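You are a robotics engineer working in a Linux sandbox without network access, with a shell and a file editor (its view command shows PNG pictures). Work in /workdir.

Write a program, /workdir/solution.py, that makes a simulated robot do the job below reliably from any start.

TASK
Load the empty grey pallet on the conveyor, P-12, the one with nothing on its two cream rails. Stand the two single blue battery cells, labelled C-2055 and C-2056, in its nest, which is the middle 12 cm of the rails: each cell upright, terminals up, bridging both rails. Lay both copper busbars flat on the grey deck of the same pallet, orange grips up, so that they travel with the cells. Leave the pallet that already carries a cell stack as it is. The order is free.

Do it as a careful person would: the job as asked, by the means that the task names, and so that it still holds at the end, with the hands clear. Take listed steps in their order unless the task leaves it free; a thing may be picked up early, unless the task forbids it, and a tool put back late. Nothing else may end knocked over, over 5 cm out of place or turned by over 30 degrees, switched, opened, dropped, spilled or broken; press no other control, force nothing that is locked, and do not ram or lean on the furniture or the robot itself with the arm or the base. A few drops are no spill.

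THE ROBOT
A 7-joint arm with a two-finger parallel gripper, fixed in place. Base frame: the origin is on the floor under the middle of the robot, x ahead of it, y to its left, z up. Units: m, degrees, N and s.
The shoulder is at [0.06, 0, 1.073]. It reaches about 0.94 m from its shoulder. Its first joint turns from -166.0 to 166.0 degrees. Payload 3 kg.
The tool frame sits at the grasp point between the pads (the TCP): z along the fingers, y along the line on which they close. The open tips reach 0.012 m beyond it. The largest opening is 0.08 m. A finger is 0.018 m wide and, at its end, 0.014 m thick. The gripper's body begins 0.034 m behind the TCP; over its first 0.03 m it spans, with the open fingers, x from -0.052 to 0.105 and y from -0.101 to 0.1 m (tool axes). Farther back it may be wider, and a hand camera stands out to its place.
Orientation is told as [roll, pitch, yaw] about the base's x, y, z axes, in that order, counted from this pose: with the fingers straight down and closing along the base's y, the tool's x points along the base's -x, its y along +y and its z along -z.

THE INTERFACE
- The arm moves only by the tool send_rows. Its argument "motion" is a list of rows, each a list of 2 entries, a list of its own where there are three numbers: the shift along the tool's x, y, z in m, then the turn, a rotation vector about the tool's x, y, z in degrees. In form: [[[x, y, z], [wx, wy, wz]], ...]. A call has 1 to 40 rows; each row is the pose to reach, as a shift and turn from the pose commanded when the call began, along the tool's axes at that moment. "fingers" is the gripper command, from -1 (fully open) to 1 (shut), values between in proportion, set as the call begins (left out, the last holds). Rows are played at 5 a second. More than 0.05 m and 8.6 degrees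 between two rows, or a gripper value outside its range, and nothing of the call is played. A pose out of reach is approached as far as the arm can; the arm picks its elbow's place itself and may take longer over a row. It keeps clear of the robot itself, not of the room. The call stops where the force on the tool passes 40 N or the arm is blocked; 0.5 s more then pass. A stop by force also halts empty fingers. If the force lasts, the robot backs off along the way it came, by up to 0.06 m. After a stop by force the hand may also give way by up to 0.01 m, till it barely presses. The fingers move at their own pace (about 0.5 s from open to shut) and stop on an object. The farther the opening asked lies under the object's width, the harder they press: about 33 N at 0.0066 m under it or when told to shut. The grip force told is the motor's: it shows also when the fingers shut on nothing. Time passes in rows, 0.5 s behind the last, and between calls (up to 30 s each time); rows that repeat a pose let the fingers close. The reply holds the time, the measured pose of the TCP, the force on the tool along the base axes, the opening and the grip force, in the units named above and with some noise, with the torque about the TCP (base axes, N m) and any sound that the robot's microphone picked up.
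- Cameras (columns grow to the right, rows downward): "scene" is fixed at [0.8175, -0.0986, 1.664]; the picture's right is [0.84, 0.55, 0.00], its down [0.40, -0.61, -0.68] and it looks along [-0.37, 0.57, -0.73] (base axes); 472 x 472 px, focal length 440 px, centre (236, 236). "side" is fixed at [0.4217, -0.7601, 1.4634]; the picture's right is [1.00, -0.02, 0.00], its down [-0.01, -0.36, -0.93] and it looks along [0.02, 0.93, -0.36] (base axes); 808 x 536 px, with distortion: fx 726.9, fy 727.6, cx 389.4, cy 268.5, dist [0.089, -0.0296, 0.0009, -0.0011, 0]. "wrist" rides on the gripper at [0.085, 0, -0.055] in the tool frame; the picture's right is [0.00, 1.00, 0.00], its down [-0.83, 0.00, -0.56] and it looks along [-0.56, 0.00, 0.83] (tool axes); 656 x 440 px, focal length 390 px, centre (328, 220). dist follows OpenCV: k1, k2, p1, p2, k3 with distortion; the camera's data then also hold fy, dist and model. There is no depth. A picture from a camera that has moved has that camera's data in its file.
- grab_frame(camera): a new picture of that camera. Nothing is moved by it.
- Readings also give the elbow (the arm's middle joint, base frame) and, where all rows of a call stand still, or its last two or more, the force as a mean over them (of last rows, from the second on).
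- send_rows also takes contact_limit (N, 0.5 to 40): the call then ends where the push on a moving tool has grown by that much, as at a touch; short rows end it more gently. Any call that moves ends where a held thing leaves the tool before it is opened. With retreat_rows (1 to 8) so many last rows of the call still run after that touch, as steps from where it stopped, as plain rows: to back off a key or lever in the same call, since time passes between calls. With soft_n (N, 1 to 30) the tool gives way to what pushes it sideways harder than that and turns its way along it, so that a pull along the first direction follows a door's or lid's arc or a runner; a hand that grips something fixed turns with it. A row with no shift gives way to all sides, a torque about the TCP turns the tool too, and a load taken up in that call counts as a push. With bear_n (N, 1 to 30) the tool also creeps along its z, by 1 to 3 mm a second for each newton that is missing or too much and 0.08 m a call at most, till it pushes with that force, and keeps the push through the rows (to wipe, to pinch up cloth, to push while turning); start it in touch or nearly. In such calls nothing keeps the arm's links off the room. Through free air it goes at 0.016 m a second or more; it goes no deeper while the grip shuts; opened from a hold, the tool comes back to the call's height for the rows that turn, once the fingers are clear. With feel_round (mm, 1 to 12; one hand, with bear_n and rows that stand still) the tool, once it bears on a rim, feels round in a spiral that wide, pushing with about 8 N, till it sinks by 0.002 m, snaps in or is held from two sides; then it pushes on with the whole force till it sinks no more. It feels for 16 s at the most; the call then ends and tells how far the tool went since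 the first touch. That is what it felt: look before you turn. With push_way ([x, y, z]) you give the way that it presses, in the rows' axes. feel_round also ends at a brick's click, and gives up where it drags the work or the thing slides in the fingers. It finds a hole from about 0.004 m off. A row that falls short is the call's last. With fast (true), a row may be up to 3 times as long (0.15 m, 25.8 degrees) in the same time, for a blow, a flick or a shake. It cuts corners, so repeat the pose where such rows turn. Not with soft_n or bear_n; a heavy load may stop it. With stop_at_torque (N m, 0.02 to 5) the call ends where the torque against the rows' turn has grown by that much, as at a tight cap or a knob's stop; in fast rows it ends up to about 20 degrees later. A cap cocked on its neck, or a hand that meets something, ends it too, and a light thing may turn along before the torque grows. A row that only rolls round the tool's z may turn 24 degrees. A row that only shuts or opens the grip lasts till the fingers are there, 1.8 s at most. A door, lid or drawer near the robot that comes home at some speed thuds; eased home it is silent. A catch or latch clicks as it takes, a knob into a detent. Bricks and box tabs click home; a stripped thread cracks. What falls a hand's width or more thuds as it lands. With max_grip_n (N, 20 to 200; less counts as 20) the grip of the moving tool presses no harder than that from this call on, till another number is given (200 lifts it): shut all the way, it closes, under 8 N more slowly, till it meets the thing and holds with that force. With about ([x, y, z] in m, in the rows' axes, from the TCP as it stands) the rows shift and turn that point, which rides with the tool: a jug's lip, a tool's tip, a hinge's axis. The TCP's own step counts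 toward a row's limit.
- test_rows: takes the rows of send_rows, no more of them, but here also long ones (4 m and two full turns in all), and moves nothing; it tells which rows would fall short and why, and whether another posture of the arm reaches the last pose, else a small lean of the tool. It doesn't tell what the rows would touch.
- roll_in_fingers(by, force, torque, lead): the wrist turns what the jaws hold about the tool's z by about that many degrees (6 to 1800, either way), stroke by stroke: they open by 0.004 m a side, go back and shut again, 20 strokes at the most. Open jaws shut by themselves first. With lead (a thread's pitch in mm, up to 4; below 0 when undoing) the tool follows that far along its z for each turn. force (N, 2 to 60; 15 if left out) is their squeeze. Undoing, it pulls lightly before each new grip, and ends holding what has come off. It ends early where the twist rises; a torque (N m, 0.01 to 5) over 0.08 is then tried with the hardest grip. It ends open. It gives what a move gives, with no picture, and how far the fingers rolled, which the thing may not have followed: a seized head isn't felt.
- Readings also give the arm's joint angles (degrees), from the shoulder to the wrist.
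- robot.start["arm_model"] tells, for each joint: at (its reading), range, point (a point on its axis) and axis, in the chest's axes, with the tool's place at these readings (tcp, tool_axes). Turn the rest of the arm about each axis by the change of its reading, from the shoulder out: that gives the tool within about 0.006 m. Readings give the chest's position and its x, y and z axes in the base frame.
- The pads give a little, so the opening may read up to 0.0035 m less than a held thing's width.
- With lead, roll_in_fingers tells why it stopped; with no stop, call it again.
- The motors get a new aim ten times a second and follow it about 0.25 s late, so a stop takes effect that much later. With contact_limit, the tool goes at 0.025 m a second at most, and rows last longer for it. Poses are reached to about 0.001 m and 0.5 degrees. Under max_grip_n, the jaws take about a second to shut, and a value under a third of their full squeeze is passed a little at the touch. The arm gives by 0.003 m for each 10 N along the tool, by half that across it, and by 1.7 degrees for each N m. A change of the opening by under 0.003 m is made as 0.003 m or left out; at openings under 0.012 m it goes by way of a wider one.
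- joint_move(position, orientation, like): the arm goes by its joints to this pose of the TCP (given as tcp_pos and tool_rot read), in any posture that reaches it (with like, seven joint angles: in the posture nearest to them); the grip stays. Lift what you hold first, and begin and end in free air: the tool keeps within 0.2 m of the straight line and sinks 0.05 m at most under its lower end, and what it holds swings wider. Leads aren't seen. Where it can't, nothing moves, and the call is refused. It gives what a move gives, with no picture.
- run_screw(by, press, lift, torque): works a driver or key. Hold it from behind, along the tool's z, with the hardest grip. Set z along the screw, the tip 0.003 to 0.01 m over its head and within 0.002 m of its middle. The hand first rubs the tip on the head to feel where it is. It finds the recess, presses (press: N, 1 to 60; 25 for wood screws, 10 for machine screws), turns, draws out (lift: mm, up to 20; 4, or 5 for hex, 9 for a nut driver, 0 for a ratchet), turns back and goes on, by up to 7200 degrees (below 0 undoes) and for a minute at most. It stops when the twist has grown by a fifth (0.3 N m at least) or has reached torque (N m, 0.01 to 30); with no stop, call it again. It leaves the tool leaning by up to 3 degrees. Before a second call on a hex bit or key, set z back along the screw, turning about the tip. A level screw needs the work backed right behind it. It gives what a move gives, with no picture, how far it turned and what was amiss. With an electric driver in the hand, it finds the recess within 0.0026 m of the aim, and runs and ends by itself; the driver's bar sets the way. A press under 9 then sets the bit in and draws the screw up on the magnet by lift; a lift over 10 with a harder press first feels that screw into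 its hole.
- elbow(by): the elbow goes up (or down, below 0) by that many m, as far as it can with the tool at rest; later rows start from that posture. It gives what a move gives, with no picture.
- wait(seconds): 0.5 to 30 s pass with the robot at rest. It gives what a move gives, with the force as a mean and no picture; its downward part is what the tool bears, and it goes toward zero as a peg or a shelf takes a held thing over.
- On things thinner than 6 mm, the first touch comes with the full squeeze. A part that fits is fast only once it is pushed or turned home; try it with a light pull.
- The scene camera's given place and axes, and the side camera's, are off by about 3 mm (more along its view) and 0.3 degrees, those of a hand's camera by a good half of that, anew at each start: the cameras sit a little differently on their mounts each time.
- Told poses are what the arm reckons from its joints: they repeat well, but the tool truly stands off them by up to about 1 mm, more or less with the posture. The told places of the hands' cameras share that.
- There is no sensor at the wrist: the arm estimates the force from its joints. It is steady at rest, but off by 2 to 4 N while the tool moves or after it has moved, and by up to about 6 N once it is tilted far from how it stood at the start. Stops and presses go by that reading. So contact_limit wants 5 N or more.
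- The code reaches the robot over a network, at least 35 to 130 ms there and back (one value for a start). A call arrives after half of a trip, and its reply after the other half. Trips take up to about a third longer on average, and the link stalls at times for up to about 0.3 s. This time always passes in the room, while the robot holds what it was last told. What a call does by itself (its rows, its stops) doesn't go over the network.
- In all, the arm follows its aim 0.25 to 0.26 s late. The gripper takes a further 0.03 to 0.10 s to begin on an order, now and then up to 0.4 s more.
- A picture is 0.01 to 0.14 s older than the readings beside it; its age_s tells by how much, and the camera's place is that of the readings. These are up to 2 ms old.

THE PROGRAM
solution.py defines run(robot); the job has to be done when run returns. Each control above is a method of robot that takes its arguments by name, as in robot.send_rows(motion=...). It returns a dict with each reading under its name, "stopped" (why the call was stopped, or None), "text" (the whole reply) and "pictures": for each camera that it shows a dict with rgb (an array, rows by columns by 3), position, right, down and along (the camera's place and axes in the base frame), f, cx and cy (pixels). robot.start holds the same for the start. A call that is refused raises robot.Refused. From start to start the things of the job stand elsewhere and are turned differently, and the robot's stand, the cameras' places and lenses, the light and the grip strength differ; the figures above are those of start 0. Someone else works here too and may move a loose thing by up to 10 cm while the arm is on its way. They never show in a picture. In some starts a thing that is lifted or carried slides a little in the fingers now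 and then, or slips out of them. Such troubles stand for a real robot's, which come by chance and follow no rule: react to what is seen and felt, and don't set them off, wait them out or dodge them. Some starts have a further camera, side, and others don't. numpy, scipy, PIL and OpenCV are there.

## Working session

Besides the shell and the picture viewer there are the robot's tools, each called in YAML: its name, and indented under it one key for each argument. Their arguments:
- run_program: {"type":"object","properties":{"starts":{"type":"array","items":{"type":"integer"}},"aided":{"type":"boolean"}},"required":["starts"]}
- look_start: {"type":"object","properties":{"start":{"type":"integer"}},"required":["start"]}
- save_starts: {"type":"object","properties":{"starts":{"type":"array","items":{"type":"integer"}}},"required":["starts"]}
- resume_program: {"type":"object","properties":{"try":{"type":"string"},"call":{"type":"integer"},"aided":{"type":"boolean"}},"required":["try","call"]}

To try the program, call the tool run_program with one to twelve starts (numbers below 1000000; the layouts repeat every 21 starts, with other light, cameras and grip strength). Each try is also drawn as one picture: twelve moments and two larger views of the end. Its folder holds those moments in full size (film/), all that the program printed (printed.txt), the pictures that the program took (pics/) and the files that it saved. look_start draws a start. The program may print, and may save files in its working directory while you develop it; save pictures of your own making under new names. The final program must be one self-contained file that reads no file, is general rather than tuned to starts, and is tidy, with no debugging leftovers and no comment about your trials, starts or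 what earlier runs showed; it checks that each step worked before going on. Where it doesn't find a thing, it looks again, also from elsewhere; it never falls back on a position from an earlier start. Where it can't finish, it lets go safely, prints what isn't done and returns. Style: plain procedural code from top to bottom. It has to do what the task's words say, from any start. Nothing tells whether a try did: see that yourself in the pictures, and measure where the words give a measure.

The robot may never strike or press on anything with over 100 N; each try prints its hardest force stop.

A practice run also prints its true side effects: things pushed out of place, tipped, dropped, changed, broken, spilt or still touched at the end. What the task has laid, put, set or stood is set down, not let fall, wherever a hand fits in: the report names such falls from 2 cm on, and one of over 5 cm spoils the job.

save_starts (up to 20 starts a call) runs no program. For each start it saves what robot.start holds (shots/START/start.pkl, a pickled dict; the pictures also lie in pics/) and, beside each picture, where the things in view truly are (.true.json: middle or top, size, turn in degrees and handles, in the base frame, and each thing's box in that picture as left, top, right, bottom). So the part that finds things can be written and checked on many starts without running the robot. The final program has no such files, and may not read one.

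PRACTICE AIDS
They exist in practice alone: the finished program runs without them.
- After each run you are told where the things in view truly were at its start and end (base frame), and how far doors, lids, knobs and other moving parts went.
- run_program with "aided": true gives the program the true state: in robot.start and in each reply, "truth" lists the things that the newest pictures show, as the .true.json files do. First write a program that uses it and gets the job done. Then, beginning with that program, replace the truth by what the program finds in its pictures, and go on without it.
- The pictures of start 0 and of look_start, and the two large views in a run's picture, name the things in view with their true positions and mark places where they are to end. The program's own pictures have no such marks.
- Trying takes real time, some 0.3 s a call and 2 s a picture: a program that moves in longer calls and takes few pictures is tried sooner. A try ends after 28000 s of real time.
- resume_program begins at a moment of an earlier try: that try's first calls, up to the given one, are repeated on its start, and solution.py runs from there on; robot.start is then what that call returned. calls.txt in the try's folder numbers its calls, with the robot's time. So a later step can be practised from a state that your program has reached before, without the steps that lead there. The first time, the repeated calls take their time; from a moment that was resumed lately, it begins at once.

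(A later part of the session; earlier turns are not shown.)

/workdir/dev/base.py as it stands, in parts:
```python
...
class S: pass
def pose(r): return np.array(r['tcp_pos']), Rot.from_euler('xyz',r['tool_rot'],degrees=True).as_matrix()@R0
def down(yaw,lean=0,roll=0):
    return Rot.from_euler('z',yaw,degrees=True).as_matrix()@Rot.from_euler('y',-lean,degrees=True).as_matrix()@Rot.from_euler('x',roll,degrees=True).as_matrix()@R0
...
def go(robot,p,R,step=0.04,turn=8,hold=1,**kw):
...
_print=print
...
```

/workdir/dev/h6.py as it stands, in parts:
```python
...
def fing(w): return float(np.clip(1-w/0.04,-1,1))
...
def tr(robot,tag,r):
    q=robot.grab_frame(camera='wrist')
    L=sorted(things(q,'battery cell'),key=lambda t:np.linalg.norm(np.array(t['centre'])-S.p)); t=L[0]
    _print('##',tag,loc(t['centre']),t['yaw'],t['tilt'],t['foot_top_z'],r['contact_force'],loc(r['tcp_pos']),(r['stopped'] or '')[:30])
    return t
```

```bash
cd /workdir; ls; ls dev; cat dev/base.py; cat dev/cam.py; cat dev/truth.py; cat dev/h6.py; cat dev/e7.py
```

```text
dev
pics
runs
shots
solution.py
start0
tab.py
base.py
cam.py
e1.py
e2.py
e3.py
e4.py
e5.py
e6.py
e7.py
h6.py
mont.py
truth.py
import pickle, json
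import numpy as np, cv2
from scipy.spatial.transform import Rotation as Rot
R0=np.diag([-1.,1,-1])
class S: pass
def pose(r): return np.array(r['tcp_pos']), Rot.from_euler('xyz',r['tool_rot'],degrees=True).as_matrix()@R0
def down(yaw,lean=0,roll=0):
    return Rot.from_euler('z',yaw,degrees=True).as_matrix()@Rot.from_euler('y',-lean,degrees=True).as_matrix()@Rot.from_euler('x',roll,degrees=True).as_matrix()@R0
def rows(p0,Ra,p,R,step=0.04,turn=8):
    d=Ra.T@(p-p0); w=Rot.from_matrix(Ra.T@R).as_rotvec(degrees=True)
    n=int(max(1,np.ceil(np.linalg.norm(d)/step),np.ceil(np.linalg.norm(w)/turn)))
    return [[(d*k/n).tolist(),(w*k/n).tolist()] for k in range(1,n+1)]
def go(robot,p,R,step=0.04,turn=8,hold=1,**kw):
    p=np.array(p,float)
    m=rows(S.p,S.R,p,R,step,turn); m+= [m[-1]]*hold
    r=robot.send_rows(motion=m,**kw)
    q,Q=pose(r)
    print('go',p.round(4),'err',((q-p)*1000).round(1),Rot.from_matrix(Q@R.T).as_rotvec(degrees=True).round(2),r['stopped'],r['joint angles'],'F',r['contact_force'],'T',r['ft_torque'],r['opening'],r['finger_force'],list(r['pictures']))
    if r['stopped'] or np.linalg.norm(q-p)>0.005: S.p,S.R=q,Q; print(r['text'])
    else: S.p,S.R=p,R
    return r
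def things(r,name): return [t for t in (r['truth']['things'] if isinstance(r['truth'],dict) else r['truth']) if t['name']==name]
_log=open('log.txt','w')
_print=print
def print(*a): _print(*a,file=_log,flush=True)
import json,cv2,numpy as np
def load(f):
    c=json.load(open(f.replace('.png','.json')))
    c={k:(np.array(v) if isinstance(v,list) else v) for k,v in c.items()}
    c['rgb']=cv2.imread(f)[:,:,::-1].copy(); return c
def proj(c,P):
    d=np.asarray(P,float)-c['position']; z=d@c['along']; x=d@c['right']/z; y=d@c['down']/z
    if 'dist' in c:
        k1,k2,p1,p2,k3=c['dist']; r=x*x+y*y; g=1+r*(k1+r*(k2+r*k3))
        x,y=x*g+2*p1*x*y+p2*(r+2*x*x), y*g+p1*(r+2*y*y)+2*p2*x*y
    return np.stack([c['cx']+c['f']*x,c['cy']+c.get('fy',c['f'])*y],-1)
def ray(c,u,v): 
    d=c['along']+c['right']*(u-c['cx'])/c['f']+c['down']*(v-c['cy'])/c['f']; return d/np.linalg.norm(d)
def tri(obs):
    A=np.zeros((3,3));b=np.zeros(3)
    for c,u,v in obs:
        d=ray(c,u,v);M=np.eye(3)-np.outer(d,d);A+=M;b+=M@c['position']
    p=np.linalg.solve(A,b); return p,[ (proj(c,p)-[u,v]).round(1) for c,u,v in obs]
def ortho(c,o,ea,eb,ra,rb,res,grid=0.02):
    a=np.arange(ra[0],ra[1],res);b=np.arange(rb[0],rb[1],res)
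    P=np.array(o)+a[None,:,None]*np.array(ea)+b[:,None,None]*np.array(eb)
    uv=proj(c,P).astype(np.float32)-0.5
    im=cv2.remap(c['rgb'],uv[...,0],uv[...,1],cv2.INTER_CUBIC)[:,:,::-1].copy()
    if grid:
        ov=im.copy()
        for t in np.arange(-1,1,grid):
            x=int(round((t-ra[0])/res));y=int(round((t-rb[0])/res))
            cv2.line(ov,(x,0),(x,9999),(0,255,0),1);cv2.line(ov,(0,y),(9999,y),(0,255,0),1)
            cv2.putText(im,'%d'%round(t*1000),(x,10),0,0.35,(0,255,255),1);cv2.putText(im,'%d'%round(t*1000),(0,y),0,0.35,(0,255,255),1)
        im=cv2.addWeighted(im,.75,ov,.25,0)
    return im
import json,glob,numpy as np
def truth(i):
    T={}
    for f in glob.glob(f'/workdir/shots/{i}/pics/*.true.json'):
        for t in json.load(open(f))['things']:
            T[(t['name'],tuple(t.get('centre',t.get('top'))))]=t
    g=lambda n:[T[k] for k in sorted(T) if k[0]==n]
    return g('pallet P-12 nest')[0],g('battery cell'),g('copper busbar')
ez=np.array([0,0,1.])
def fing(w): return float(np.clip(1-w/0.04,-1,1))
C=np.array([0.332,0.597,0]); ex=np.array([.7071,.7071,0]); ey=np.array([-.7071,.7071,0])
def W(x,y,z): return C+x*ex+y*ey+z*ez
def loc(p): p=np.array(p)-C; return (np.array([p@ex,p@ey,p[2]])*1000).round(1)
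def tr(robot,tag,r):
    q=robot.grab_frame(camera='wrist')
    L=sorted(things(q,'battery cell'),key=lambda t:np.linalg.norm(np.array(t['centre'])-S.p)); t=L[0]
    _print('##',tag,loc(t['centre']),t['yaw'],t['tilt'],t['foot_top_z'],r['contact_force'],loc(r['tcp_pos']),(r['stopped'] or '')[:30])
    return t
def run(robot):
    r=robot.wait(seconds=0.5); S.p,S.R=pose(r)
    t=-ey; c=W(-0.009,-0.4405,0.864)
    L0=-45
    R=down(-45,L0); off=np.array([0.008,0,0.011])
    go(robot,S.p+0.05*ez,down(-45),fingers=fing(0.05))
    tip=c*[1,1,0]+t*0.06+(0.851+0.011)*ez
    go(robot,tip-R@off+0.07*ez,R)
    go(robot,tip-R@off,R,step=0.01)
    r=go(robot,S.p-0.07*t,R,step=0.003,contact_limit=10); k=tr(robot,'wall',r)
    r=go(robot,S.p,R,hold=6,bear_n=12,push_way=(R.T@-t).tolist()); S.p=pose(r)[0]; k=tr(robot,'bear',r)
    tip=S.p+R@off; _print(loc(tip))
    piv=tip-0.091*t; piv[2]=0.855; h=tip[2]-piv[2]
    def tcp(phi):
        a=np.radians(phi); u=t*np.cos(a)+ez*np.sin(a); n=-t*np.sin(a)+ez*np.cos(a)
        R=down(-45,L0+phi*0.65)
        return piv+0.091*u+h*n-R@off,u,R
    for phi in range(10,91,10):
        d=tcp(phi)[0]-tcp(phi-10)[0]; u=tcp(phi-5)[1]; R=tcp(phi)[2]
        r=go(robot,S.p+d,R,step=0.003,hold=0,bear_n=14,push_way=(S.R.T@-u).tolist()); S.p,S.R=pose(r); k=tr(robot,phi,r)
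        if r['stopped'] or np.linalg.norm(S.p-tcp(phi)[0])>0.01: break
    r=go(robot,S.p+0.05*ez,R); tr(robot,'up',r)
```

```bash
cd /workdir; cat dev/e4.py; cat dev/mont.py; ls runs; cat shots/0/pics/000_scene.true.json; cat shots/0/pics/000_scene.json
```

```text
SH=np.array([0.06,0,1.073]); ez=np.array([0,0,1.])
def stretch(p,R):
    z=R[:,2]; d=p-0.207*z-SH; a=d@z
    return np.hypot(a,np.sqrt(d@d-a*a)-0.088)
def near(y,az,per=180): return (y-az+per/2)%per-per/2+az
def tr(robot,tag,name,r):
    q=robot.grab_frame(camera='wrist'); p,R=pose(r)
    L=sorted(things(q,name),key=lambda t:np.linalg.norm(np.array(t['centre'])-p))
    t=L[0]; rel=R.T@(np.array(t['centre'])-p)*1000
    print('  ##',tag,rel.round(1),t['centre'],t['yaw'],t['tilt'],r['contact_force'],r['opening'],(r['stopped'] or '')[:50],r['t'])
    return rel,t
def fing(w): return float(np.clip(1-w/0.04,-1,1))
def run(robot):
    s=robot.start
    S.p,S.R=pose(s)
    n=things(s,'pallet P-12 nest')[0]; c=np.array(n['top']); yaw=n['yaw']
    ex=np.array([np.cos(np.radians(yaw)),np.sin(np.radians(yaw)),0]); ey=np.array([-ex[1],ex[0],0])
    todo=[('battery cell',0.034),('battery cell',-0.034),('copper busbar',-0.022),('copper busbar',0.008)]
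    for name,slot in todo:
      for attempt in range(4):
        p=c-0.18*ex-0.57*ey+0.2*ez
        r=go(robot,p,down(yaw),fingers=-1)
        j=r['joint angles']
        if abs(j[2])>25:
            az=np.degrees(np.arctan2(p[1],p[0]-.06))
            r=robot.joint_move(position=p.tolist(),orientation=[0,0,yaw],like=[az,0,0,j[3],0,j[5],az-yaw]); print('JM',j,r['joint angles'],r['stopped'],r['tcp_pos'],p,r['t'])
        q=robot.grab_frame(camera='wrist')
        L=[t for t in things(q,name) if (np.array(t['centre'])-c)@ey<-0.3 and t['tilt']<20]
        if not L: break
        t=min(L,key=lambda t:np.linalg.norm(np.array(t['centre'])-SH))
        g=np.array(t['centre']); az=np.degrees(np.arctan2(g[1],g[0]-.06))
        if name=='battery cell':
            R=down(near(t['yaw'],az),5); g=g+ez*(0.0475-0.026); w=0.036
            P=c+slot*ey+ez*(0.095-0.026); Q=down(yaw,5); H=1.05
        else:
            R=down(near(t['yaw']+90,az)); g=g+ez*0.0095; w=0.06
            P=c-0.155*ey+slot*ex+ez*(-0.052+0.0165); Q=down(yaw); H=0.96
        print('=====',name,t['centre'],t['yaw'],stretch(g,R),stretch(P,Q))
        if stretch(g,R)>0.715: break
        r=go(robot,g+0.06*ez,R,fingers=fing(w)); _,t2=tr(robot,'pre',name,r)
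        if np.linalg.norm(np.array(t2['centre'])-t['centre'])>0.003: print('MOVED',t,t2); go(robot,S.p+0.05*ez,R); continue
        go(robot,g,R,step=0.01)
        r=go(robot,g,R,fingers=1,hold=3); rel0,_=tr(robot,'shut',name,r)
        bad=False
        def at(y): return (c+y*ey)*[1,1,0]+H*ez
        for tag,p,RR,st in [('lift1',g+0.02*ez,R,0.01),('lift2',[g[0],g[1],H],R,0.02),('mid',at(-0.42),Q,0.03),('mid2',at(-0.16),Q,0.03),('over',[P[0],P[1],H],Q,0.03)]:
            r=go(robot,p,RR,step=st); rel,t=tr(robot,tag,name,r)
            if r['stopped']: bad=True; print('SLIP OUT',tag,name,t); break
            if np.linalg.norm(rel-rel0)>3: print('SLID',tag,name,(rel-rel0).round(1),t['tilt'])
            if np.linalg.norm(rel-rel0)>8 and tag.startswith('lift'):
                r=go(robot,g-0.005*ez,R,step=0.004,contact_limit=8); tr(robot,'back',name,r); bad=True; break
        if bad:
            go(robot,S.p,S.R,fingers=fing(w),hold=2); r=go(robot,S.p+0.06*ez,S.R); tr(robot,'after',name,r); continue
        d=Q@(rel-rel0)/1000
        go(robot,P-d+0.015*ez,Q,step=0.01)
        r=go(robot,P-d-0.012*ez,Q,step=0.002,contact_limit=8); tr(robot,'touch',name,r)
        r=go(robot,S.p,S.R,fingers=fing(w),hold=2); tr(robot,'open',name,r)
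        go(robot,[S.p[0],S.p[1],1.075],S.R,step=0.015)
        break
import sys,cv2,numpy as np
out=sys.argv[1]; n=int(sys.argv[2]); sc=float(sys.argv[3]); ims=[]
for f in sys.argv[4:]:
    im=cv2.imread(f); im=cv2.resize(im,None,fx=sc,fy=sc,interpolation=cv2.INTER_CUBIC if sc>1 else cv2.INTER_AREA); cv2.putText(im,f.split('/')[-1],(5,15),0,0.5,(0,255,255),1); ims.append(im)
H=max(i.shape[0] for i in ims);W=max(i.shape[1] for i in ims)
ims=[cv2.copyMakeBorder(i,0,H-i.shape[0],0,W-i.shape[1],0) for i in ims]
while len(ims)%n: ims.append(np.zeros_like(ims[0]))
cv2.imwrite(out,np.vstack([np.hstack(ims[k:k+n]) for k in range(0,len(ims),n)]))
003_start19
004_start19
005_start19
006_start19
007_start0
007_start11
007_start18
007_start2
007_start20
007_start21
007_start23
007_start4
008_start0
008_start18
008_start23
008_start25
008_start27
008_start30
008_start32
008_start33
008_start36
008_start39
008_start40
008_start41
009_start39
010_start39
011_start39
012_start39
013_start39
{"time_s": 0.0, "things": [{"name": "copper busbar", "centre": [0.688, 0.194, 0.859], "size": [0.09, 0.025, 0.014], "yaw": -149.0, "tilt": 2, "foot_top_z": [0.851, 0.868], "box": [236, 402, 286, 419]}, {"name": "workpiece pallet", "centre": [0.268, 0.732, 0.916], "size": [0.248, 0.446, 0.094], "yaw": 45.0, "tilt": 0, "foot_top_z": [0.869, 0.963], "box": [179, 102, 297, 231]}, {"name": "copper busbar", "centre": [0.784, 0.323, 0.86], "size": [0.09, 0.025, 0.014], "yaw": -85.0, "tilt": 3, "foot_top_z": [0.851, 0.869], "box": [325, 361, 352, 406]}, {"name": "battery cell", "centre": [0.58, 0.366, 0.9], "size": [0.148, 0.026, 0.095], "yaw": -126.0, "tilt": 1, "foot_top_z": [0.851, 0.948], "box": [225, 278, 297, 332]}, {"name": "pallet P-12 nest", "top": [0.262, 0.738, 0.951], "size": [0.155, 0.126], "yaw":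 45.0}, {"name": "battery cell", "centre": [0.661, 0.35, 0.9], "size": [0.148, 0.026, 0.095], "yaw": -137.0, "tilt": 1, "foot_top_z": [0.851, 0.948], "box": [253, 306, 332, 352]}]}{"position": [0.8175, -0.0986, 1.664], "right": [0.8359, 0.5488, 0.0], "down": [0.403, -0.6138, -0.6788], "along": [-0.3726, 0.5674, -0.7343], "f": 440.2, "cx": 236.0, "cy": 236.0, "age_s": 0.074}
```

View /workdir/start0/pics/000_scene.png

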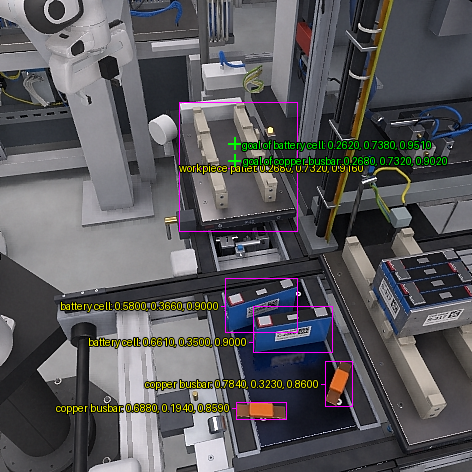

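```bash
cd /workdir; cat runs/012_start39/calls.txt | tail -30; tail -20 runs/012_start39/printed.txt; ls runs/008_start39/pics | head -50
```

```text
63 74.6 s send_rows
64 76.4 s send_rows
65 81.4 s send_rows
66 81.5 s grab_frame
67 83.5 s send_rows
68 83.7 s grab_frame
69 85.7 s send_rows
70 85.8 s grab_frame
71 87.8 s send_rows
72 88.0 s grab_frame
73 89.8 s send_rows
74 89.9 s grab_frame
75 91.8 s send_rows
76 91.9 s grab_frame
77 93.7 s send_rows
78 93.8 s grab_frame
79 95.7 s send_rows
80 95.8 s grab_frame
81 97.6 s send_rows
82 97.7 s grab_frame
83 99.5 s send_rows
84 99.7 s grab_frame
85 101.5 s send_rows
86 101.6 s grab_frame
87 103.5 s send_rows
88 103.6 s grab_frame
89 105.4 s send_rows
90 105.5 s grab_frame
91 106.8 s send_rows
92 106.9 s grab_frame
0.278, 0.094, 1.2979]
joints allow a turn about the tool's z of: [90.0, -290.0]
chest position: [-0.0004, -0.0002, 1.0732]
chest axes: [[1.0, 0.0, 0.0006], [0.0, 1.0, 0.0002], [-0.0006, -0.0002, 1.0]]
## drag [  -9.2 -475.9  864. ] 44.0 90 [0.851, 0.877] [3.8, -5.4, 18.1] [  -8.8 -473.3  889.8] 
## up [  -9.2 -475.9  864. ] 44.0 90 [0.851, 0.877] [-1.4, -1.8, 0.4] [ -11.1 -470.4  918.9] 
## wall [  -9.2 -440.5  864. ] 45.0 90 [0.851, 0.877] [1.5, -3.0, 0.5] [  -8.9 -492.4  874.7] stopped in row 22: the force o
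## bear [  -9.2 -440.5  864. ] 45.0 90 [0.851, 0.878] [6.9, -10.9, -0.6] [  -9.  -492.4  874.7] 
## bear [  -9.2 -440.5  864. ] 45.0 90 [0.851, 0.878] [7.9, -7.8, -1.2] [  -9.1 -492.4  874.6] 
## bear [  -9.9 -439.8  864. ] 45.0 90 [0.851, 0.878] [9.3, -8.4, -0.8] [  -9.2 -492.3  874.9] 
## 10 [  -9.9 -439.8  866. ] 45.0 87 [0.85, 0.881] [10.0, -10.3, -3.2] [ -10.  -490.9  891.1] 
## 20 [  -9.2 -440.5  864. ] 45.0 90 [0.851, 0.877] [-0.8, -1.0, 0.0] [  -8.9 -464.8  902.5] 
## 30 [  -9.2 -440.5  864. ] 45.0 90 [0.851, 0.877] [-1.0, -2.2, 0.3] [  -9.1 -433.5  906. ] 
## 40 [  -9.2 -440.5  864. ] 45.0 90 [0.851, 0.877] [-1.2, -1.3, -0.1] [  -8.4 -402.4  904.4] 
## 50 [  -9.2 -440.5  864. ] 45.0 90 [0.851, 0.877] [-0.4, -2.5, -0.2] [  -8.  -371.6  897. ] 
## 60 [  -9.2 -440.5  864. ] 45.0 90 [0.851, 0.877] [-0.2, -1.7, 1.0] [  -8.2 -343.9  886.4] 
## 70 [  -9.2 -440.5  864. ] 45.0 90 [0.851, 0.877] [1.2, -0.3, 0.0] [  -8.6 -317.6  869.1] 
## 80 [  -9.2 -440.5  864. ] 45.0 90 [0.851, 0.877] [1.2, -1.6, 6.8] [  -7.6 -294.9  849.1] 
## 90 [  -9.2 -440.5  864. ] 45.0 90 [0.851, 0.877] [12.1, -19.3, 12.9] [  -7.2 -285.8  847.4] 
## up [  -9.2 -440.5  864. ] 45.0 90 [0.851, 0.877] [0.3, -1.8, 0.0] [  -8.2 -275.2  890.1] 
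000_scene.json
000_scene.png
000_side.json
000_side.png
000_wrist.json
000_wrist.png
003_wrist.json
003_wrist.png
006_wrist.json
006_wrist.png
009_wrist.json
009_wrist.png
012_wrist.json
012_wrist.png
014_wrist.json
014_wrist.png
017_wrist.json
017_wrist.png
020_wrist.json
020_wrist.png
022_wrist.json
022_wrist.png
026_wrist.json
026_wrist.png
028_wrist.json
028_wrist.png
030_wrist.json
030_wrist.png
033_wrist.json
033_wrist.png
035_wrist.json
035_wrist.png
038_wrist.json
038_wrist.png
041_wrist.json
041_wrist.png
044_wrist.json
044_wrist.png
048_wrist.json
048_wrist.png
050_wrist.json
050_wrist.png
054_wrist.json
054_wrist.png
056_wrist.json
056_wrist.png
058_wrist.json
058_wrist.png
062_wrist.json
062_wrist.png
```

```bash
cd /workdir; cat > dev/e8.py <<'EOF'
def run(robot):
    r=robot.wait(seconds=0.5); S.p,S.R=pose(r)
    k=tr(robot,'start',r)
    c=np.array(k['centre']); a=np.radians(k['yaw']); l=np.array([np.cos(a),np.sin(a),0]); t=np.array([l[1],-l[0],0])
    R=down(k['yaw']-90)
    go(robot,S.p+0.03*ez,R,fingers=fing(0.034))
    term=c+0.0435*t-0.055*l
    p=term+(0.009+0.006)*t+0.010*ez
    go(robot,p+0.05*ez,R)
    go(robot,p,R,step=0.01)
    r=go(robot,p-0.009*t,R,step=0.003); tr(robot,'push',r)
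    r=go(robot,S.p,R,fingers=1,hold=5,max_grip_n=25); tr(robot,'shut',r); _print(r['opening'],r['finger_force'])
    if r['opening']<0.01: return
    p0=S.p.copy()
    for phi in range(15,91,15):
        a=np.radians(phi); u=t*np.cos(a)+ez*np.sin(a); n=-t*np.sin(a)+ez*np.cos(a)
        r=go(robot,p0+0.091*(u-t)+0.011*(n-ez),R,step=0.005); tr(robot,phi,r); _print(r['opening'],r['finger_force'])
        if r['stopped']: break
    r=go(robot,S.p,R,fingers=fing(0.034),hold=3,max_grip_n=200); tr(robot,'open',r)
    r=go(robot,S.p+0.05*ez,R); tr(robot,'up',r)
EOF
cat dev/base.py dev/h6.py dev/e8.py > solution.py
```

```text
(no output)
```

resume_program:
  try: "012_start39"
  call: 62
  aided: true

```text
start 39: the program ran to its end; ended at 99 s after 25 calls; force stops 0; side effects: cell tipped; cell was dropped, not set down; picture: runs/014_start39/film.png
truly, at the start (base frame, m): copper busbar middle [0.82, 0.059, 0.858], turned -145.0 degrees; workpiece pallet middle [0.339, 0.59, 0.916], turned 45.0 degrees; copper busbar middle [0.836, 0.16, 0.858], turned -49.0 degrees; battery cell middle [0.657, 0.262, 0.898], turned 45.0 degrees; pallet P-12 nest top [0.332, 0.597, 0.951], turned 45.0 degrees; battery cell middle [0.672, 0.171, 0.9], turned -130.0 degrees
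truly, at the end (base frame, m): copper busbar middle [0.82, 0.059, 0.858], turned -145.0 degrees; workpiece pallet middle [0.339, 0.59, 0.916], turned 45.0 degrees; copper busbar middle [0.836, 0.16, 0.858], turned -49.0 degrees; battery cell middle [0.594, 0.326, 0.869], turned 46.0 degrees; pallet P-12 nest top [0.332, 0.597, 0.951], turned 45.0 degrees; battery cell middle [0.307, 0.621, 0.998], turned -135.0 degrees; cell stack middle [0.924, 0.371, 0.985], turned 45.0 degrees; workpiece pallet middle [0.931, 0.365, 0.902], turned 45.0 degrees
## start [  -9.2 -475.9  864. ] 44.0 90 [0.851, 0.877] [-1.5, -1.7, 0.5] [ -10.8 -470.4  918.9] 
## push [  -9.2 -474.5  864. ] 43.0 90 [0.851, 0.877] [2.6, -4.6, -0.5] [ -65.3 -525.2  874.2] 
## shut [  -9.2 -473.   864. ] 43.0 90 [0.851, 0.877] [-0.8, -1.6, 0.4] [ -65.4 -524.2  874.2] 
0.0218 25.4
## 15 [  -9.9 -468.1  876. ] 44.0 76 [0.851, 0.9] [-1.0, -0.2, -7.6] [ -65.3 -518.7  897. ] 
0.0218 25.1
## 30 [  -9.2 -460.3  885. ] 44.0 61 [0.851, 0.92] [-1.1, -1.5, -6.6] [ -64.7 -506.5  917.9] 
0.0218 25.3
## 45 [  -8.5 -451.1  893. ] 44.0 47 [0.851, 0.935] [-0.3, -1.8, -4.7] [ -64.4 -490.2  935.2] 
0.0218 24.3
## 60 [  -8.5 -438.4  898. ] 43.0 33 [0.851, 0.945] [-0.1, -1.8, -5.1] [ -63.9 -469.4  947.9] 
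0.0218 24.3
## 75 [  -7.8 -426.4  900. ] 43.0 19 [0.851, 0.949] [2.5, 0.3, -1.8] [ -63.5 -446.5  955.3] 
0.0218 24.8
## 90 [  -7.8 -413.7  899. ] 43.0 4 [0.851, 0.948] [0.7, -0.9, 3.3] [ -62.8 -422.6  956.7] 
0.0218 24.9
## open [  -6.4 -376.9  869. ] 46.0 88 [0.854, 0.884] [-0.3, -3.1, 0.4] [ -63.2 -422.4  956.7] 
## up [  -6.4 -376.9  869. ] 46.0 88 [0.854, 0.884] [-0.9, -3.3, -1.3] [ -63.3 -422.9 1004.2]
```

```bash
cd /workdir; tail -8 runs/014_start39/log.txt | cut -c1-400; cat runs/014_start39/calls.txt | tail -28; python3 dev/mont.py /tmp/m.png 3 0.7 $(ls runs/014_start39/pics/*wrist.png | tail -6)
```

```text
go [0.6527 0.1845 0.8972] err [-0.1 -0.5 -0.2] [0.22 0.21 0.  ] None [26.5, 25.3, -9.8, 111.3, 6.5, 44.0, 58.9] F [-1.0, -0.2, -7.6] T [-0.08, 0.06, -0.03] 0.0218 25.1 []
go [0.6445 0.1929 0.918 ] err [-0.1  0.2 -0.1] [ 0.43  0.13 -0.  ] None [27.5, 22.4, -9.8, 112.2, 5.8, 45.8, 60.4] F [-1.1, -1.5, -6.6] T [0.08, -0.05, -0.04] 0.0218 25.3 []
go [0.6329 0.205  0.9351] err [ 0.2 -0.2  0.1] [ 0.43  0.13 -0.1 ] None [28.7, 19.8, -9.6, 113.4, 5.0, 47.2, 62.3] F [-0.3, -1.8, -4.7] T [-0.09, 0.04, -0.11] 0.0218 24.3 []
go [0.6186 0.2198 0.9473] err [0.1 0.1 0.6] [ 0.36  0.21 -0.1 ] None [30.2, 17.3, -9.2, 114.9, 4.3, 48.1, 64.7] F [-0.1, -1.8, -5.1] T [0.02, 0.09, -0.05] 0.0218 24.3 []
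go [0.6026 0.2363 0.9537] err [0.2 0.1 1.6] [ 0.43  0.13 -0.3 ] None [31.7, 15.4, -8.6, 116.6, 3.7, 48.3, 67.2] F [2.5, 0.3, -1.8] T [0.1, 0.17, -0.06] 0.0218 24.8 []
go [0.586  0.2536 0.954 ] err [0.4 0.2 2.7] [ 0.5  0.2 -0.3] None [33.2, 14.0, -7.8, 118.2, 3.3, 48.0, 69.6] F [0.7, -0.9, 3.3] T [0.3, 0.15, -0.23] 0.0218 24.9 []
go [0.586  0.2536 0.954 ] err [0.  0.  2.7] [ 0.43  0.27 -0.2 ] None [33.2, 14.0, -7.8, 118.3, 3.2, 48.0, 69.6] F [-0.3, -3.1, 0.4] T [0.39, 0.09, -0.09] 0.0337 0.0 []
go [0.586  0.2536 1.004 ] err [ 0.3 -0.4  0.2] [ 0.   0.  -0.2] None [33.3, 10.1, -8.0, 115.9, 1.7, 54.0, 70.7] F [-0.9, -3.3, -1.3] T [0.42, -0.01, 0.01] 0.0337 0.2 []
60 72.0 s grab_frame
61 73.3 s send_rows
62 73.4 s grab_frame
63 74.5 s wait
64 74.6 s grab_frame
65 75.7 s send_rows
66 77.1 s send_rows
67 79.1 s send_rows
68 80.8 s send_rows
69 80.9 s grab_frame
70 83.1 s send_rows
71 83.2 s grab_frame
72 85.1 s send_rows
73 85.2 s grab_frame
74 87.0 s send_rows
75 87.1 s grab_frame
76 89.0 s send_rows
77 89.1 s grab_frame
78 90.9 s send_rows
79 91.0 s grab_frame
80 92.9 s send_rows
81 93.0 s grab_frame
82 94.8 s send_rows
83 95.0 s grab_frame
84 97.0 s send_rows
85 97.1 s grab_frame
86 98.4 s send_rows
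87 98.5 s grab_frame
```

View /tmp/m.png

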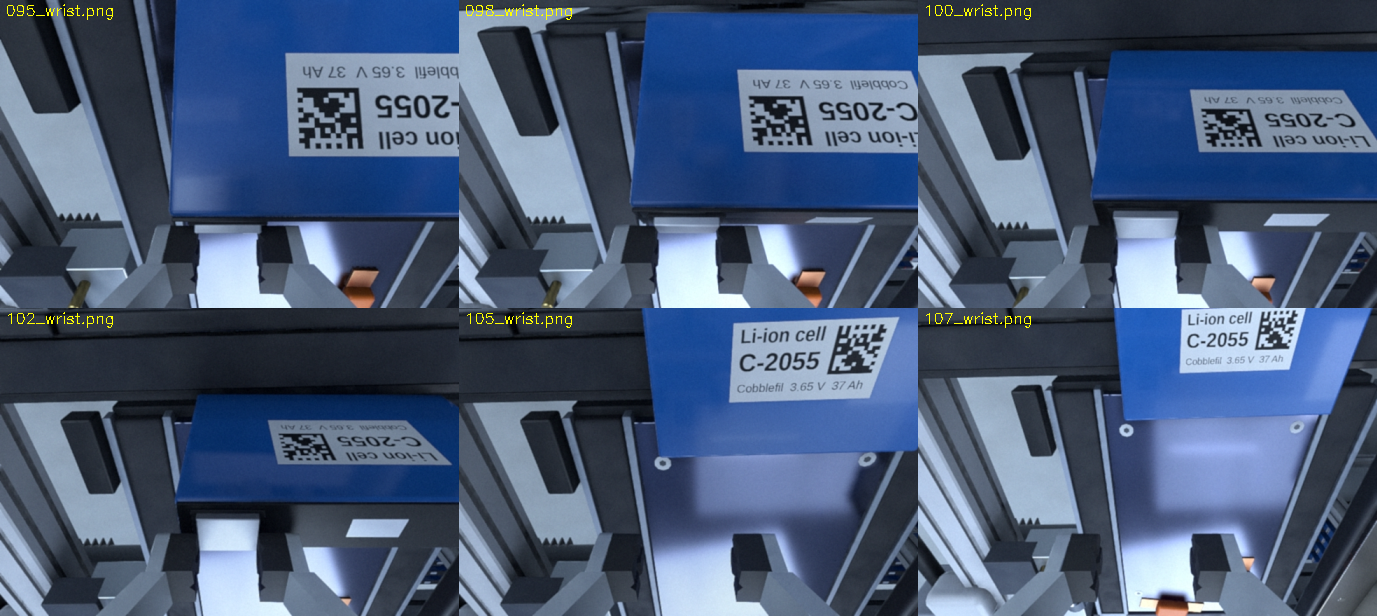

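```bash
cd /workdir; cat > dev/e8.py <<'EOF'
def run(robot):
    r=robot.wait(seconds=0.5); S.p,S.R=pose(r)
    k=tr(robot,'start',r)
    c=np.array(k['centre']); a=np.radians(k['yaw']); l=np.array([np.cos(a),np.sin(a),0]); t=np.array([l[1],-l[0],0])
    R=down(k['yaw']-90)
    go(robot,S.p+0.03*ez,R,fingers=fing(0.034))
    term=c+0.0435*t-0.055*l
    p=term+(0.009+0.006)*t+0.010*ez
    go(robot,p+0.05*ez,R)
    go(robot,p,R,step=0.01)
    r=go(robot,p-0.009*t,R,step=0.003); tr(robot,'push',r)
    r=go(robot,S.p,R,fingers=1,hold=5,max_grip_n=25); tr(robot,'shut',r); _print(r['opening'],r['finger_force'])
    if r['opening']<0.01: return
    p0=S.p.copy()
    for phi in [20,40,60,70,80,86]:
        a=np.radians(phi); u=t*np.cos(a)+ez*np.sin(a); n=-t*np.sin(a)+ez*np.cos(a)
        r=go(robot,p0+0.093*(u-t)+0.011*(n-ez),R,step=0.005); tr(robot,phi,r); _print(r['opening'],r['finger_force'])
        if r['stopped']: break
    r=go(robot,S.p,R,fingers=fing(0.034),hold=3); tr(robot,'open',r)
    r=go(robot,S.p+0.05*ez,R); tr(robot,'up',r)
EOF
cat dev/base.py dev/h6.py dev/e8.py > solution.py
```

```text
(no output)
```

resume_program:
  try: "012_start39"
  call: 62
  aided: true

```text
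start 39: the program ran to its end; ended at 99 s after 25 calls; force stops 0; side effects: cell tipped; cell was dropped, not set down; picture: runs/015_start39/film.png
truly, at the start (base frame, m): copper busbar middle [0.82, 0.059, 0.858], turned -145.0 degrees; workpiece pallet middle [0.339, 0.59, 0.916], turned 45.0 degrees; copper busbar middle [0.836, 0.16, 0.858], turned -49.0 degrees; battery cell middle [0.657, 0.262, 0.898], turned 45.0 degrees; pallet P-12 nest top [0.332, 0.597, 0.951], turned 45.0 degrees; battery cell middle [0.672, 0.171, 0.9], turned -130.0 degrees
truly, at the end (base frame, m): copper busbar middle [0.82, 0.059, 0.858], turned -145.0 degrees; workpiece pallet middle [0.339, 0.59, 0.916], turned 45.0 degrees; copper busbar middle [0.836, 0.16, 0.858], turned -49.0 degrees; battery cell middle [0.588, 0.327, 0.869], turned 44.0 degrees; pallet P-12 nest top [0.332, 0.597, 0.951], turned 45.0 degrees; battery cell middle [0.307, 0.621, 0.998], turned -135.0 degrees; cell stack middle [0.924, 0.371, 0.985], turned 45.0 degrees; workpiece pallet middle [0.931, 0.365, 0.902], turned 45.0 degrees
## start [  -9.2 -475.9  864. ] 44.0 90 [0.851, 0.877] [-1.5, -1.8, 0.5] [ -10.8 -470.4  918.9] 
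## push [  -9.2 -474.5  864. ] 43.0 90 [0.851, 0.877] [2.4, -5.1, -1.5] [ -65.1 -525.   874.1] 
## shut [  -9.2 -473.   864. ] 43.0 90 [0.851, 0.877] [-1.4, -2.4, -1.0] [ -65.4 -524.2  874.1] 
0.0218 25.3
## 20 [  -9.2 -464.6  879. ] 44.0 72 [0.851, 0.906] [-0.7, -1.2, -8.0] [ -64.9 -514.9  903.5] 
0.0218 24.8
## 40 [  -9.2 -453.3  891. ] 44.0 52 [0.851, 0.931] [-1.2, -0.1, -7.4] [ -64.5 -495.1  930.5] 
0.0218 25.0
## 60 [  -8.5 -438.4  898. ] 44.0 32 [0.851, 0.946] [-0.9, -3.5, -5.7] [ -64.1 -468.2  948.8] 
0.0218 24.8
## 70 [  -8.5 -429.9  900. ] 44.0 22 [0.851, 0.949] [-1.4, -1.8, -3.6] [ -63.8 -453.8  954.2] 
0.0218 24.1
## 80 [  -8.5 -421.4  900. ] 44.0 12 [0.851, 0.949] [-1.2, -2.5, -2.2] [ -63.3 -436.8  957.1] 
0.0218 24.7
## 86 [  -7.8 -416.5  900. ] 44.0 7 [0.851, 0.948] [1.7, -0.2, 0.6] [ -63.1 -426.9  957.7] 
0.0218 24.7
## open [  -9.9 -371.9  869. ] 44.0 88 [0.854, 0.884] [0.4, -1.7, -0.1] [ -63.3 -426.9  957.6] 
## up [  -9.9 -371.9  869. ] 44.0 88 [0.854, 0.884] [-0.4, 1.8, 0.0] [ -63.6 -426.9 1006.9]
```

```bash
cd /workdir; cat runs/015_start39/calls.txt | tail -8; cat > dev/e9.py <<'EOF'
def run(robot):
    r=robot.wait(seconds=0.5); S.p,S.R=pose(r)
    k=tr(robot,'start',r); R=S.R
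    for i in range(4):
        r=go(robot,S.p+0.0028*ey+0.0003*ez,R,step=0.005); tr(robot,i,r); _print(r['ft_torque'])
    r=go(robot,S.p,R,fingers=fing(0.027),hold=0); tr(robot,'open',r); _print(r['opening'])
    for i in range(4): tr(robot,'open',r)
    r=go(robot,S.p+0.05*ez,R); tr(robot,'up',r)
EOF
cat dev/base.py dev/h6.py dev/e9.py > solution.py
```

```text
80 93.9 s send_rows
81 94.0 s grab_frame
82 95.2 s send_rows
83 95.3 s grab_frame
84 97.4 s send_rows
85 97.5 s grab_frame
86 98.7 s send_rows
87 98.9 s grab_frame
```

resume_program:
  try: "015_start39"
  call: 83
  aided: true

```text
start 39: the program ran to its end; ended at 104 s after 18 calls; force stops 0; side effects: cell tipped; cell was dropped, not set down; picture: runs/016_start39/film.png
truly, at the start (base frame, m): copper busbar middle [0.82, 0.059, 0.858], turned -145.0 degrees; workpiece pallet middle [0.339, 0.59, 0.916], turned 45.0 degrees; copper busbar middle [0.836, 0.16, 0.858], turned -49.0 degrees; battery cell middle [0.657, 0.262, 0.898], turned 45.0 degrees; pallet P-12 nest top [0.332, 0.597, 0.951], turned 45.0 degrees; battery cell middle [0.672, 0.171, 0.9], turned -130.0 degrees
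truly, at the end (base frame, m): copper busbar middle [0.82, 0.059, 0.858], turned -145.0 degrees; workpiece pallet middle [0.339, 0.59, 0.916], turned 45.0 degrees; copper busbar middle [0.836, 0.16, 0.858], turned -49.0 degrees; battery cell middle [0.597, 0.326, 0.869], turned 46.0 degrees; pallet P-12 nest top [0.332, 0.597, 0.951], turned 45.0 degrees; battery cell middle [0.307, 0.621, 0.998], turned -135.0 degrees; cell stack middle [0.924, 0.371, 0.985], turned 45.0 degrees; workpiece pallet middle [0.931, 0.365, 0.902], turned 45.0 degrees
## start [  -7.8 -416.5  900. ] 44.0 7 [0.851, 0.948] [1.9, 0.3, 1.1] [ -63.3 -427.   957.7] 
## 0 [  -9.2 -415.1  899. ] 44.0 5 [0.851, 0.948] [-1.6, -3.2, -1.9] [ -63.9 -424.5  957.7] 
[0.24, 0.03, 0.02]
## 1 [  -4.2 -379.   869. ] 46.0 88 [0.854, 0.884] [-0.2, -1.1, 1.4] [ -63.4 -421.1  957.3] stopped in row 2: the held thi
[0.19, 0.09, 0.06]
## 2 [  -4.2 -379.   869. ] 46.0 88 [0.854, 0.884] [-0.2, 0.9, -0.2] [ -63.  -418.2  957.2] 
[-0.05, 0.02, 0.12]
## 3 [  -4.2 -379.   869. ] 46.0 88 [0.854, 0.884] [0.5, -1.7, -1.9] [ -63.6 -415.5  958. ] 
[0.17, 0.06, 0.16]
## open [  -4.2 -379.   869. ] 46.0 88 [0.854, 0.884] [0.5, -1.6, -2.0] [ -63.6 -415.6  958. ] 
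0.027
## open [  -4.2 -379.   869. ] 46.0 88 [0.854, 0.884] [0.5, -1.6, -2.0] [ -63.6 -415.6  958. ] 
## open [  -4.2 -379.   869. ] 46.0 88 [0.854, 0.884] [0.5, -1.6, -2.0] [ -63.6 -415.6  958. ] 
## open [  -4.2 -379.   869. ] 46.0 88 [0.854, 0.884] [0.5, -1.6, -2.0] [ -63.6 -415.6  958. ] 
## open [  -4.2 -379.   869. ] 46.0 88 [0.854, 0.884] [0.5, -1.6, -2.0] [ -63.6 -415.6  958. ] 
## up [  -4.2 -379.   869. ] 46.0 88 [0.854, 0.884] [0.2, -0.7, -0.3] [ -63.7 -415.4 1007.4]
```

```bash
cd /workdir; sed -i 's|    p0=S.p.copy()|    r=go(robot,S.p+0.06*t+0.004*ez,R,step=0.01); tr(robot,"drag",r); p0=S.p-0.004*ez|' dev/e8.py; cat dev/base.py dev/h6.py dev/e8.py > solution.py
```

```text
(no output)
```

resume_program:
  try: "012_start39"
  call: 62
  aided: true

```text
start 39: the program ran to its end; ended at 101 s after 27 calls; force stops 0; side effects: cell was dropped, not set down; picture: runs/017_start39/film.png
truly, at the start (base frame, m): copper busbar middle [0.82, 0.059, 0.858], turned -145.0 degrees; workpiece pallet middle [0.339, 0.59, 0.916], turned 45.0 degrees; copper busbar middle [0.836, 0.16, 0.858], turned -49.0 degrees; battery cell middle [0.657, 0.262, 0.898], turned 45.0 degrees; pallet P-12 nest top [0.332, 0.597, 0.951], turned 45.0 degrees; battery cell middle [0.672, 0.171, 0.9], turned -130.0 degrees
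truly, at the end (base frame, m): copper busbar middle [0.82, 0.059, 0.858], turned -145.0 degrees; workpiece pallet middle [0.339, 0.59, 0.916], turned 45.0 degrees; copper busbar middle [0.836, 0.16, 0.858], turned -49.0 degrees; battery cell middle [0.659, 0.257, 0.898], turned 44.0 degrees; pallet P-12 nest top [0.332, 0.597, 0.951], turned 45.0 degrees; battery cell middle [0.307, 0.621, 0.998], turned -135.0 degrees; cell stack middle [0.924, 0.371, 0.985], turned 45.0 degrees; workpiece pallet middle [0.931, 0.365, 0.902], turned 45.0 degrees
## start [  -9.2 -475.9  864. ] 44.0 90 [0.851, 0.877] [-1.5, -1.8, 0.5] [ -10.8 -470.4  918.9] 
## push [  -9.9 -473.8  864. ] 43.0 90 [0.851, 0.877] [3.1, -5.1, -1.2] [ -65.5 -524.7  874.3] 
## shut [  -9.2 -473.   864. ] 43.0 90 [0.851, 0.877] [-1.3, -2.6, -1.7] [ -65.5 -524.2  873.7] 
0.0218 25.2
## drag [ -10.6 -533.9  866. ] 44.0 88 [0.851, 0.881] [-3.6, -1.0, -6.6] [ -66.5 -584.3  877.2] 
## 20 [ -10.6 -525.4  879. ] 44.0 71 [0.851, 0.908] [-2.6, -1.3, -7.0] [ -66.3 -575.1  904.9] 
0.0218 25.4
## 40 [ -10.6 -514.1  891. ] 44.0 51 [0.851, 0.931] [-0.2, -0.3, -6.5] [ -65.9 -555.5  930.6] 
0.0218 25.8
## 60 [ -10.6 -498.5  899. ] 44.0 32 [0.851, 0.946] [0.5, -3.4, -6.0] [ -65.3 -528.6  948.8] 
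0.0218 24.7
## 70 [  -9.2 -490.   900. ] 44.0 21 [0.851, 0.949] [1.0, -3.8, -5.3] [ -65.1 -512.7  954.2] 
0.0218 24.9
## 80 [  -9.2 -481.5  900. ] 44.0 12 [0.851, 0.949] [-1.0, -2.5, -2.9] [ -64.6 -496.8  957.1] 
0.0218 24.7
## 86 [  -9.2 -475.9  900. ] 44.0 6 [0.851, 0.948] [-1.2, -2.1, 0.4] [ -64.5 -486.6  957.6] 
0.0218 24.4
## open [  -9.2 -471.6  898. ] 44.0 0 [0.851, 0.946] [-0.3, -0.1, -0.6] [ -64.4 -486.6  957.6] 
## up [  -9.2 -471.6  898. ] 44.0 0 [0.851, 0.946] [-0.7, -1.6, -1.1] [ -64.4 -486.8 1006.5]
```

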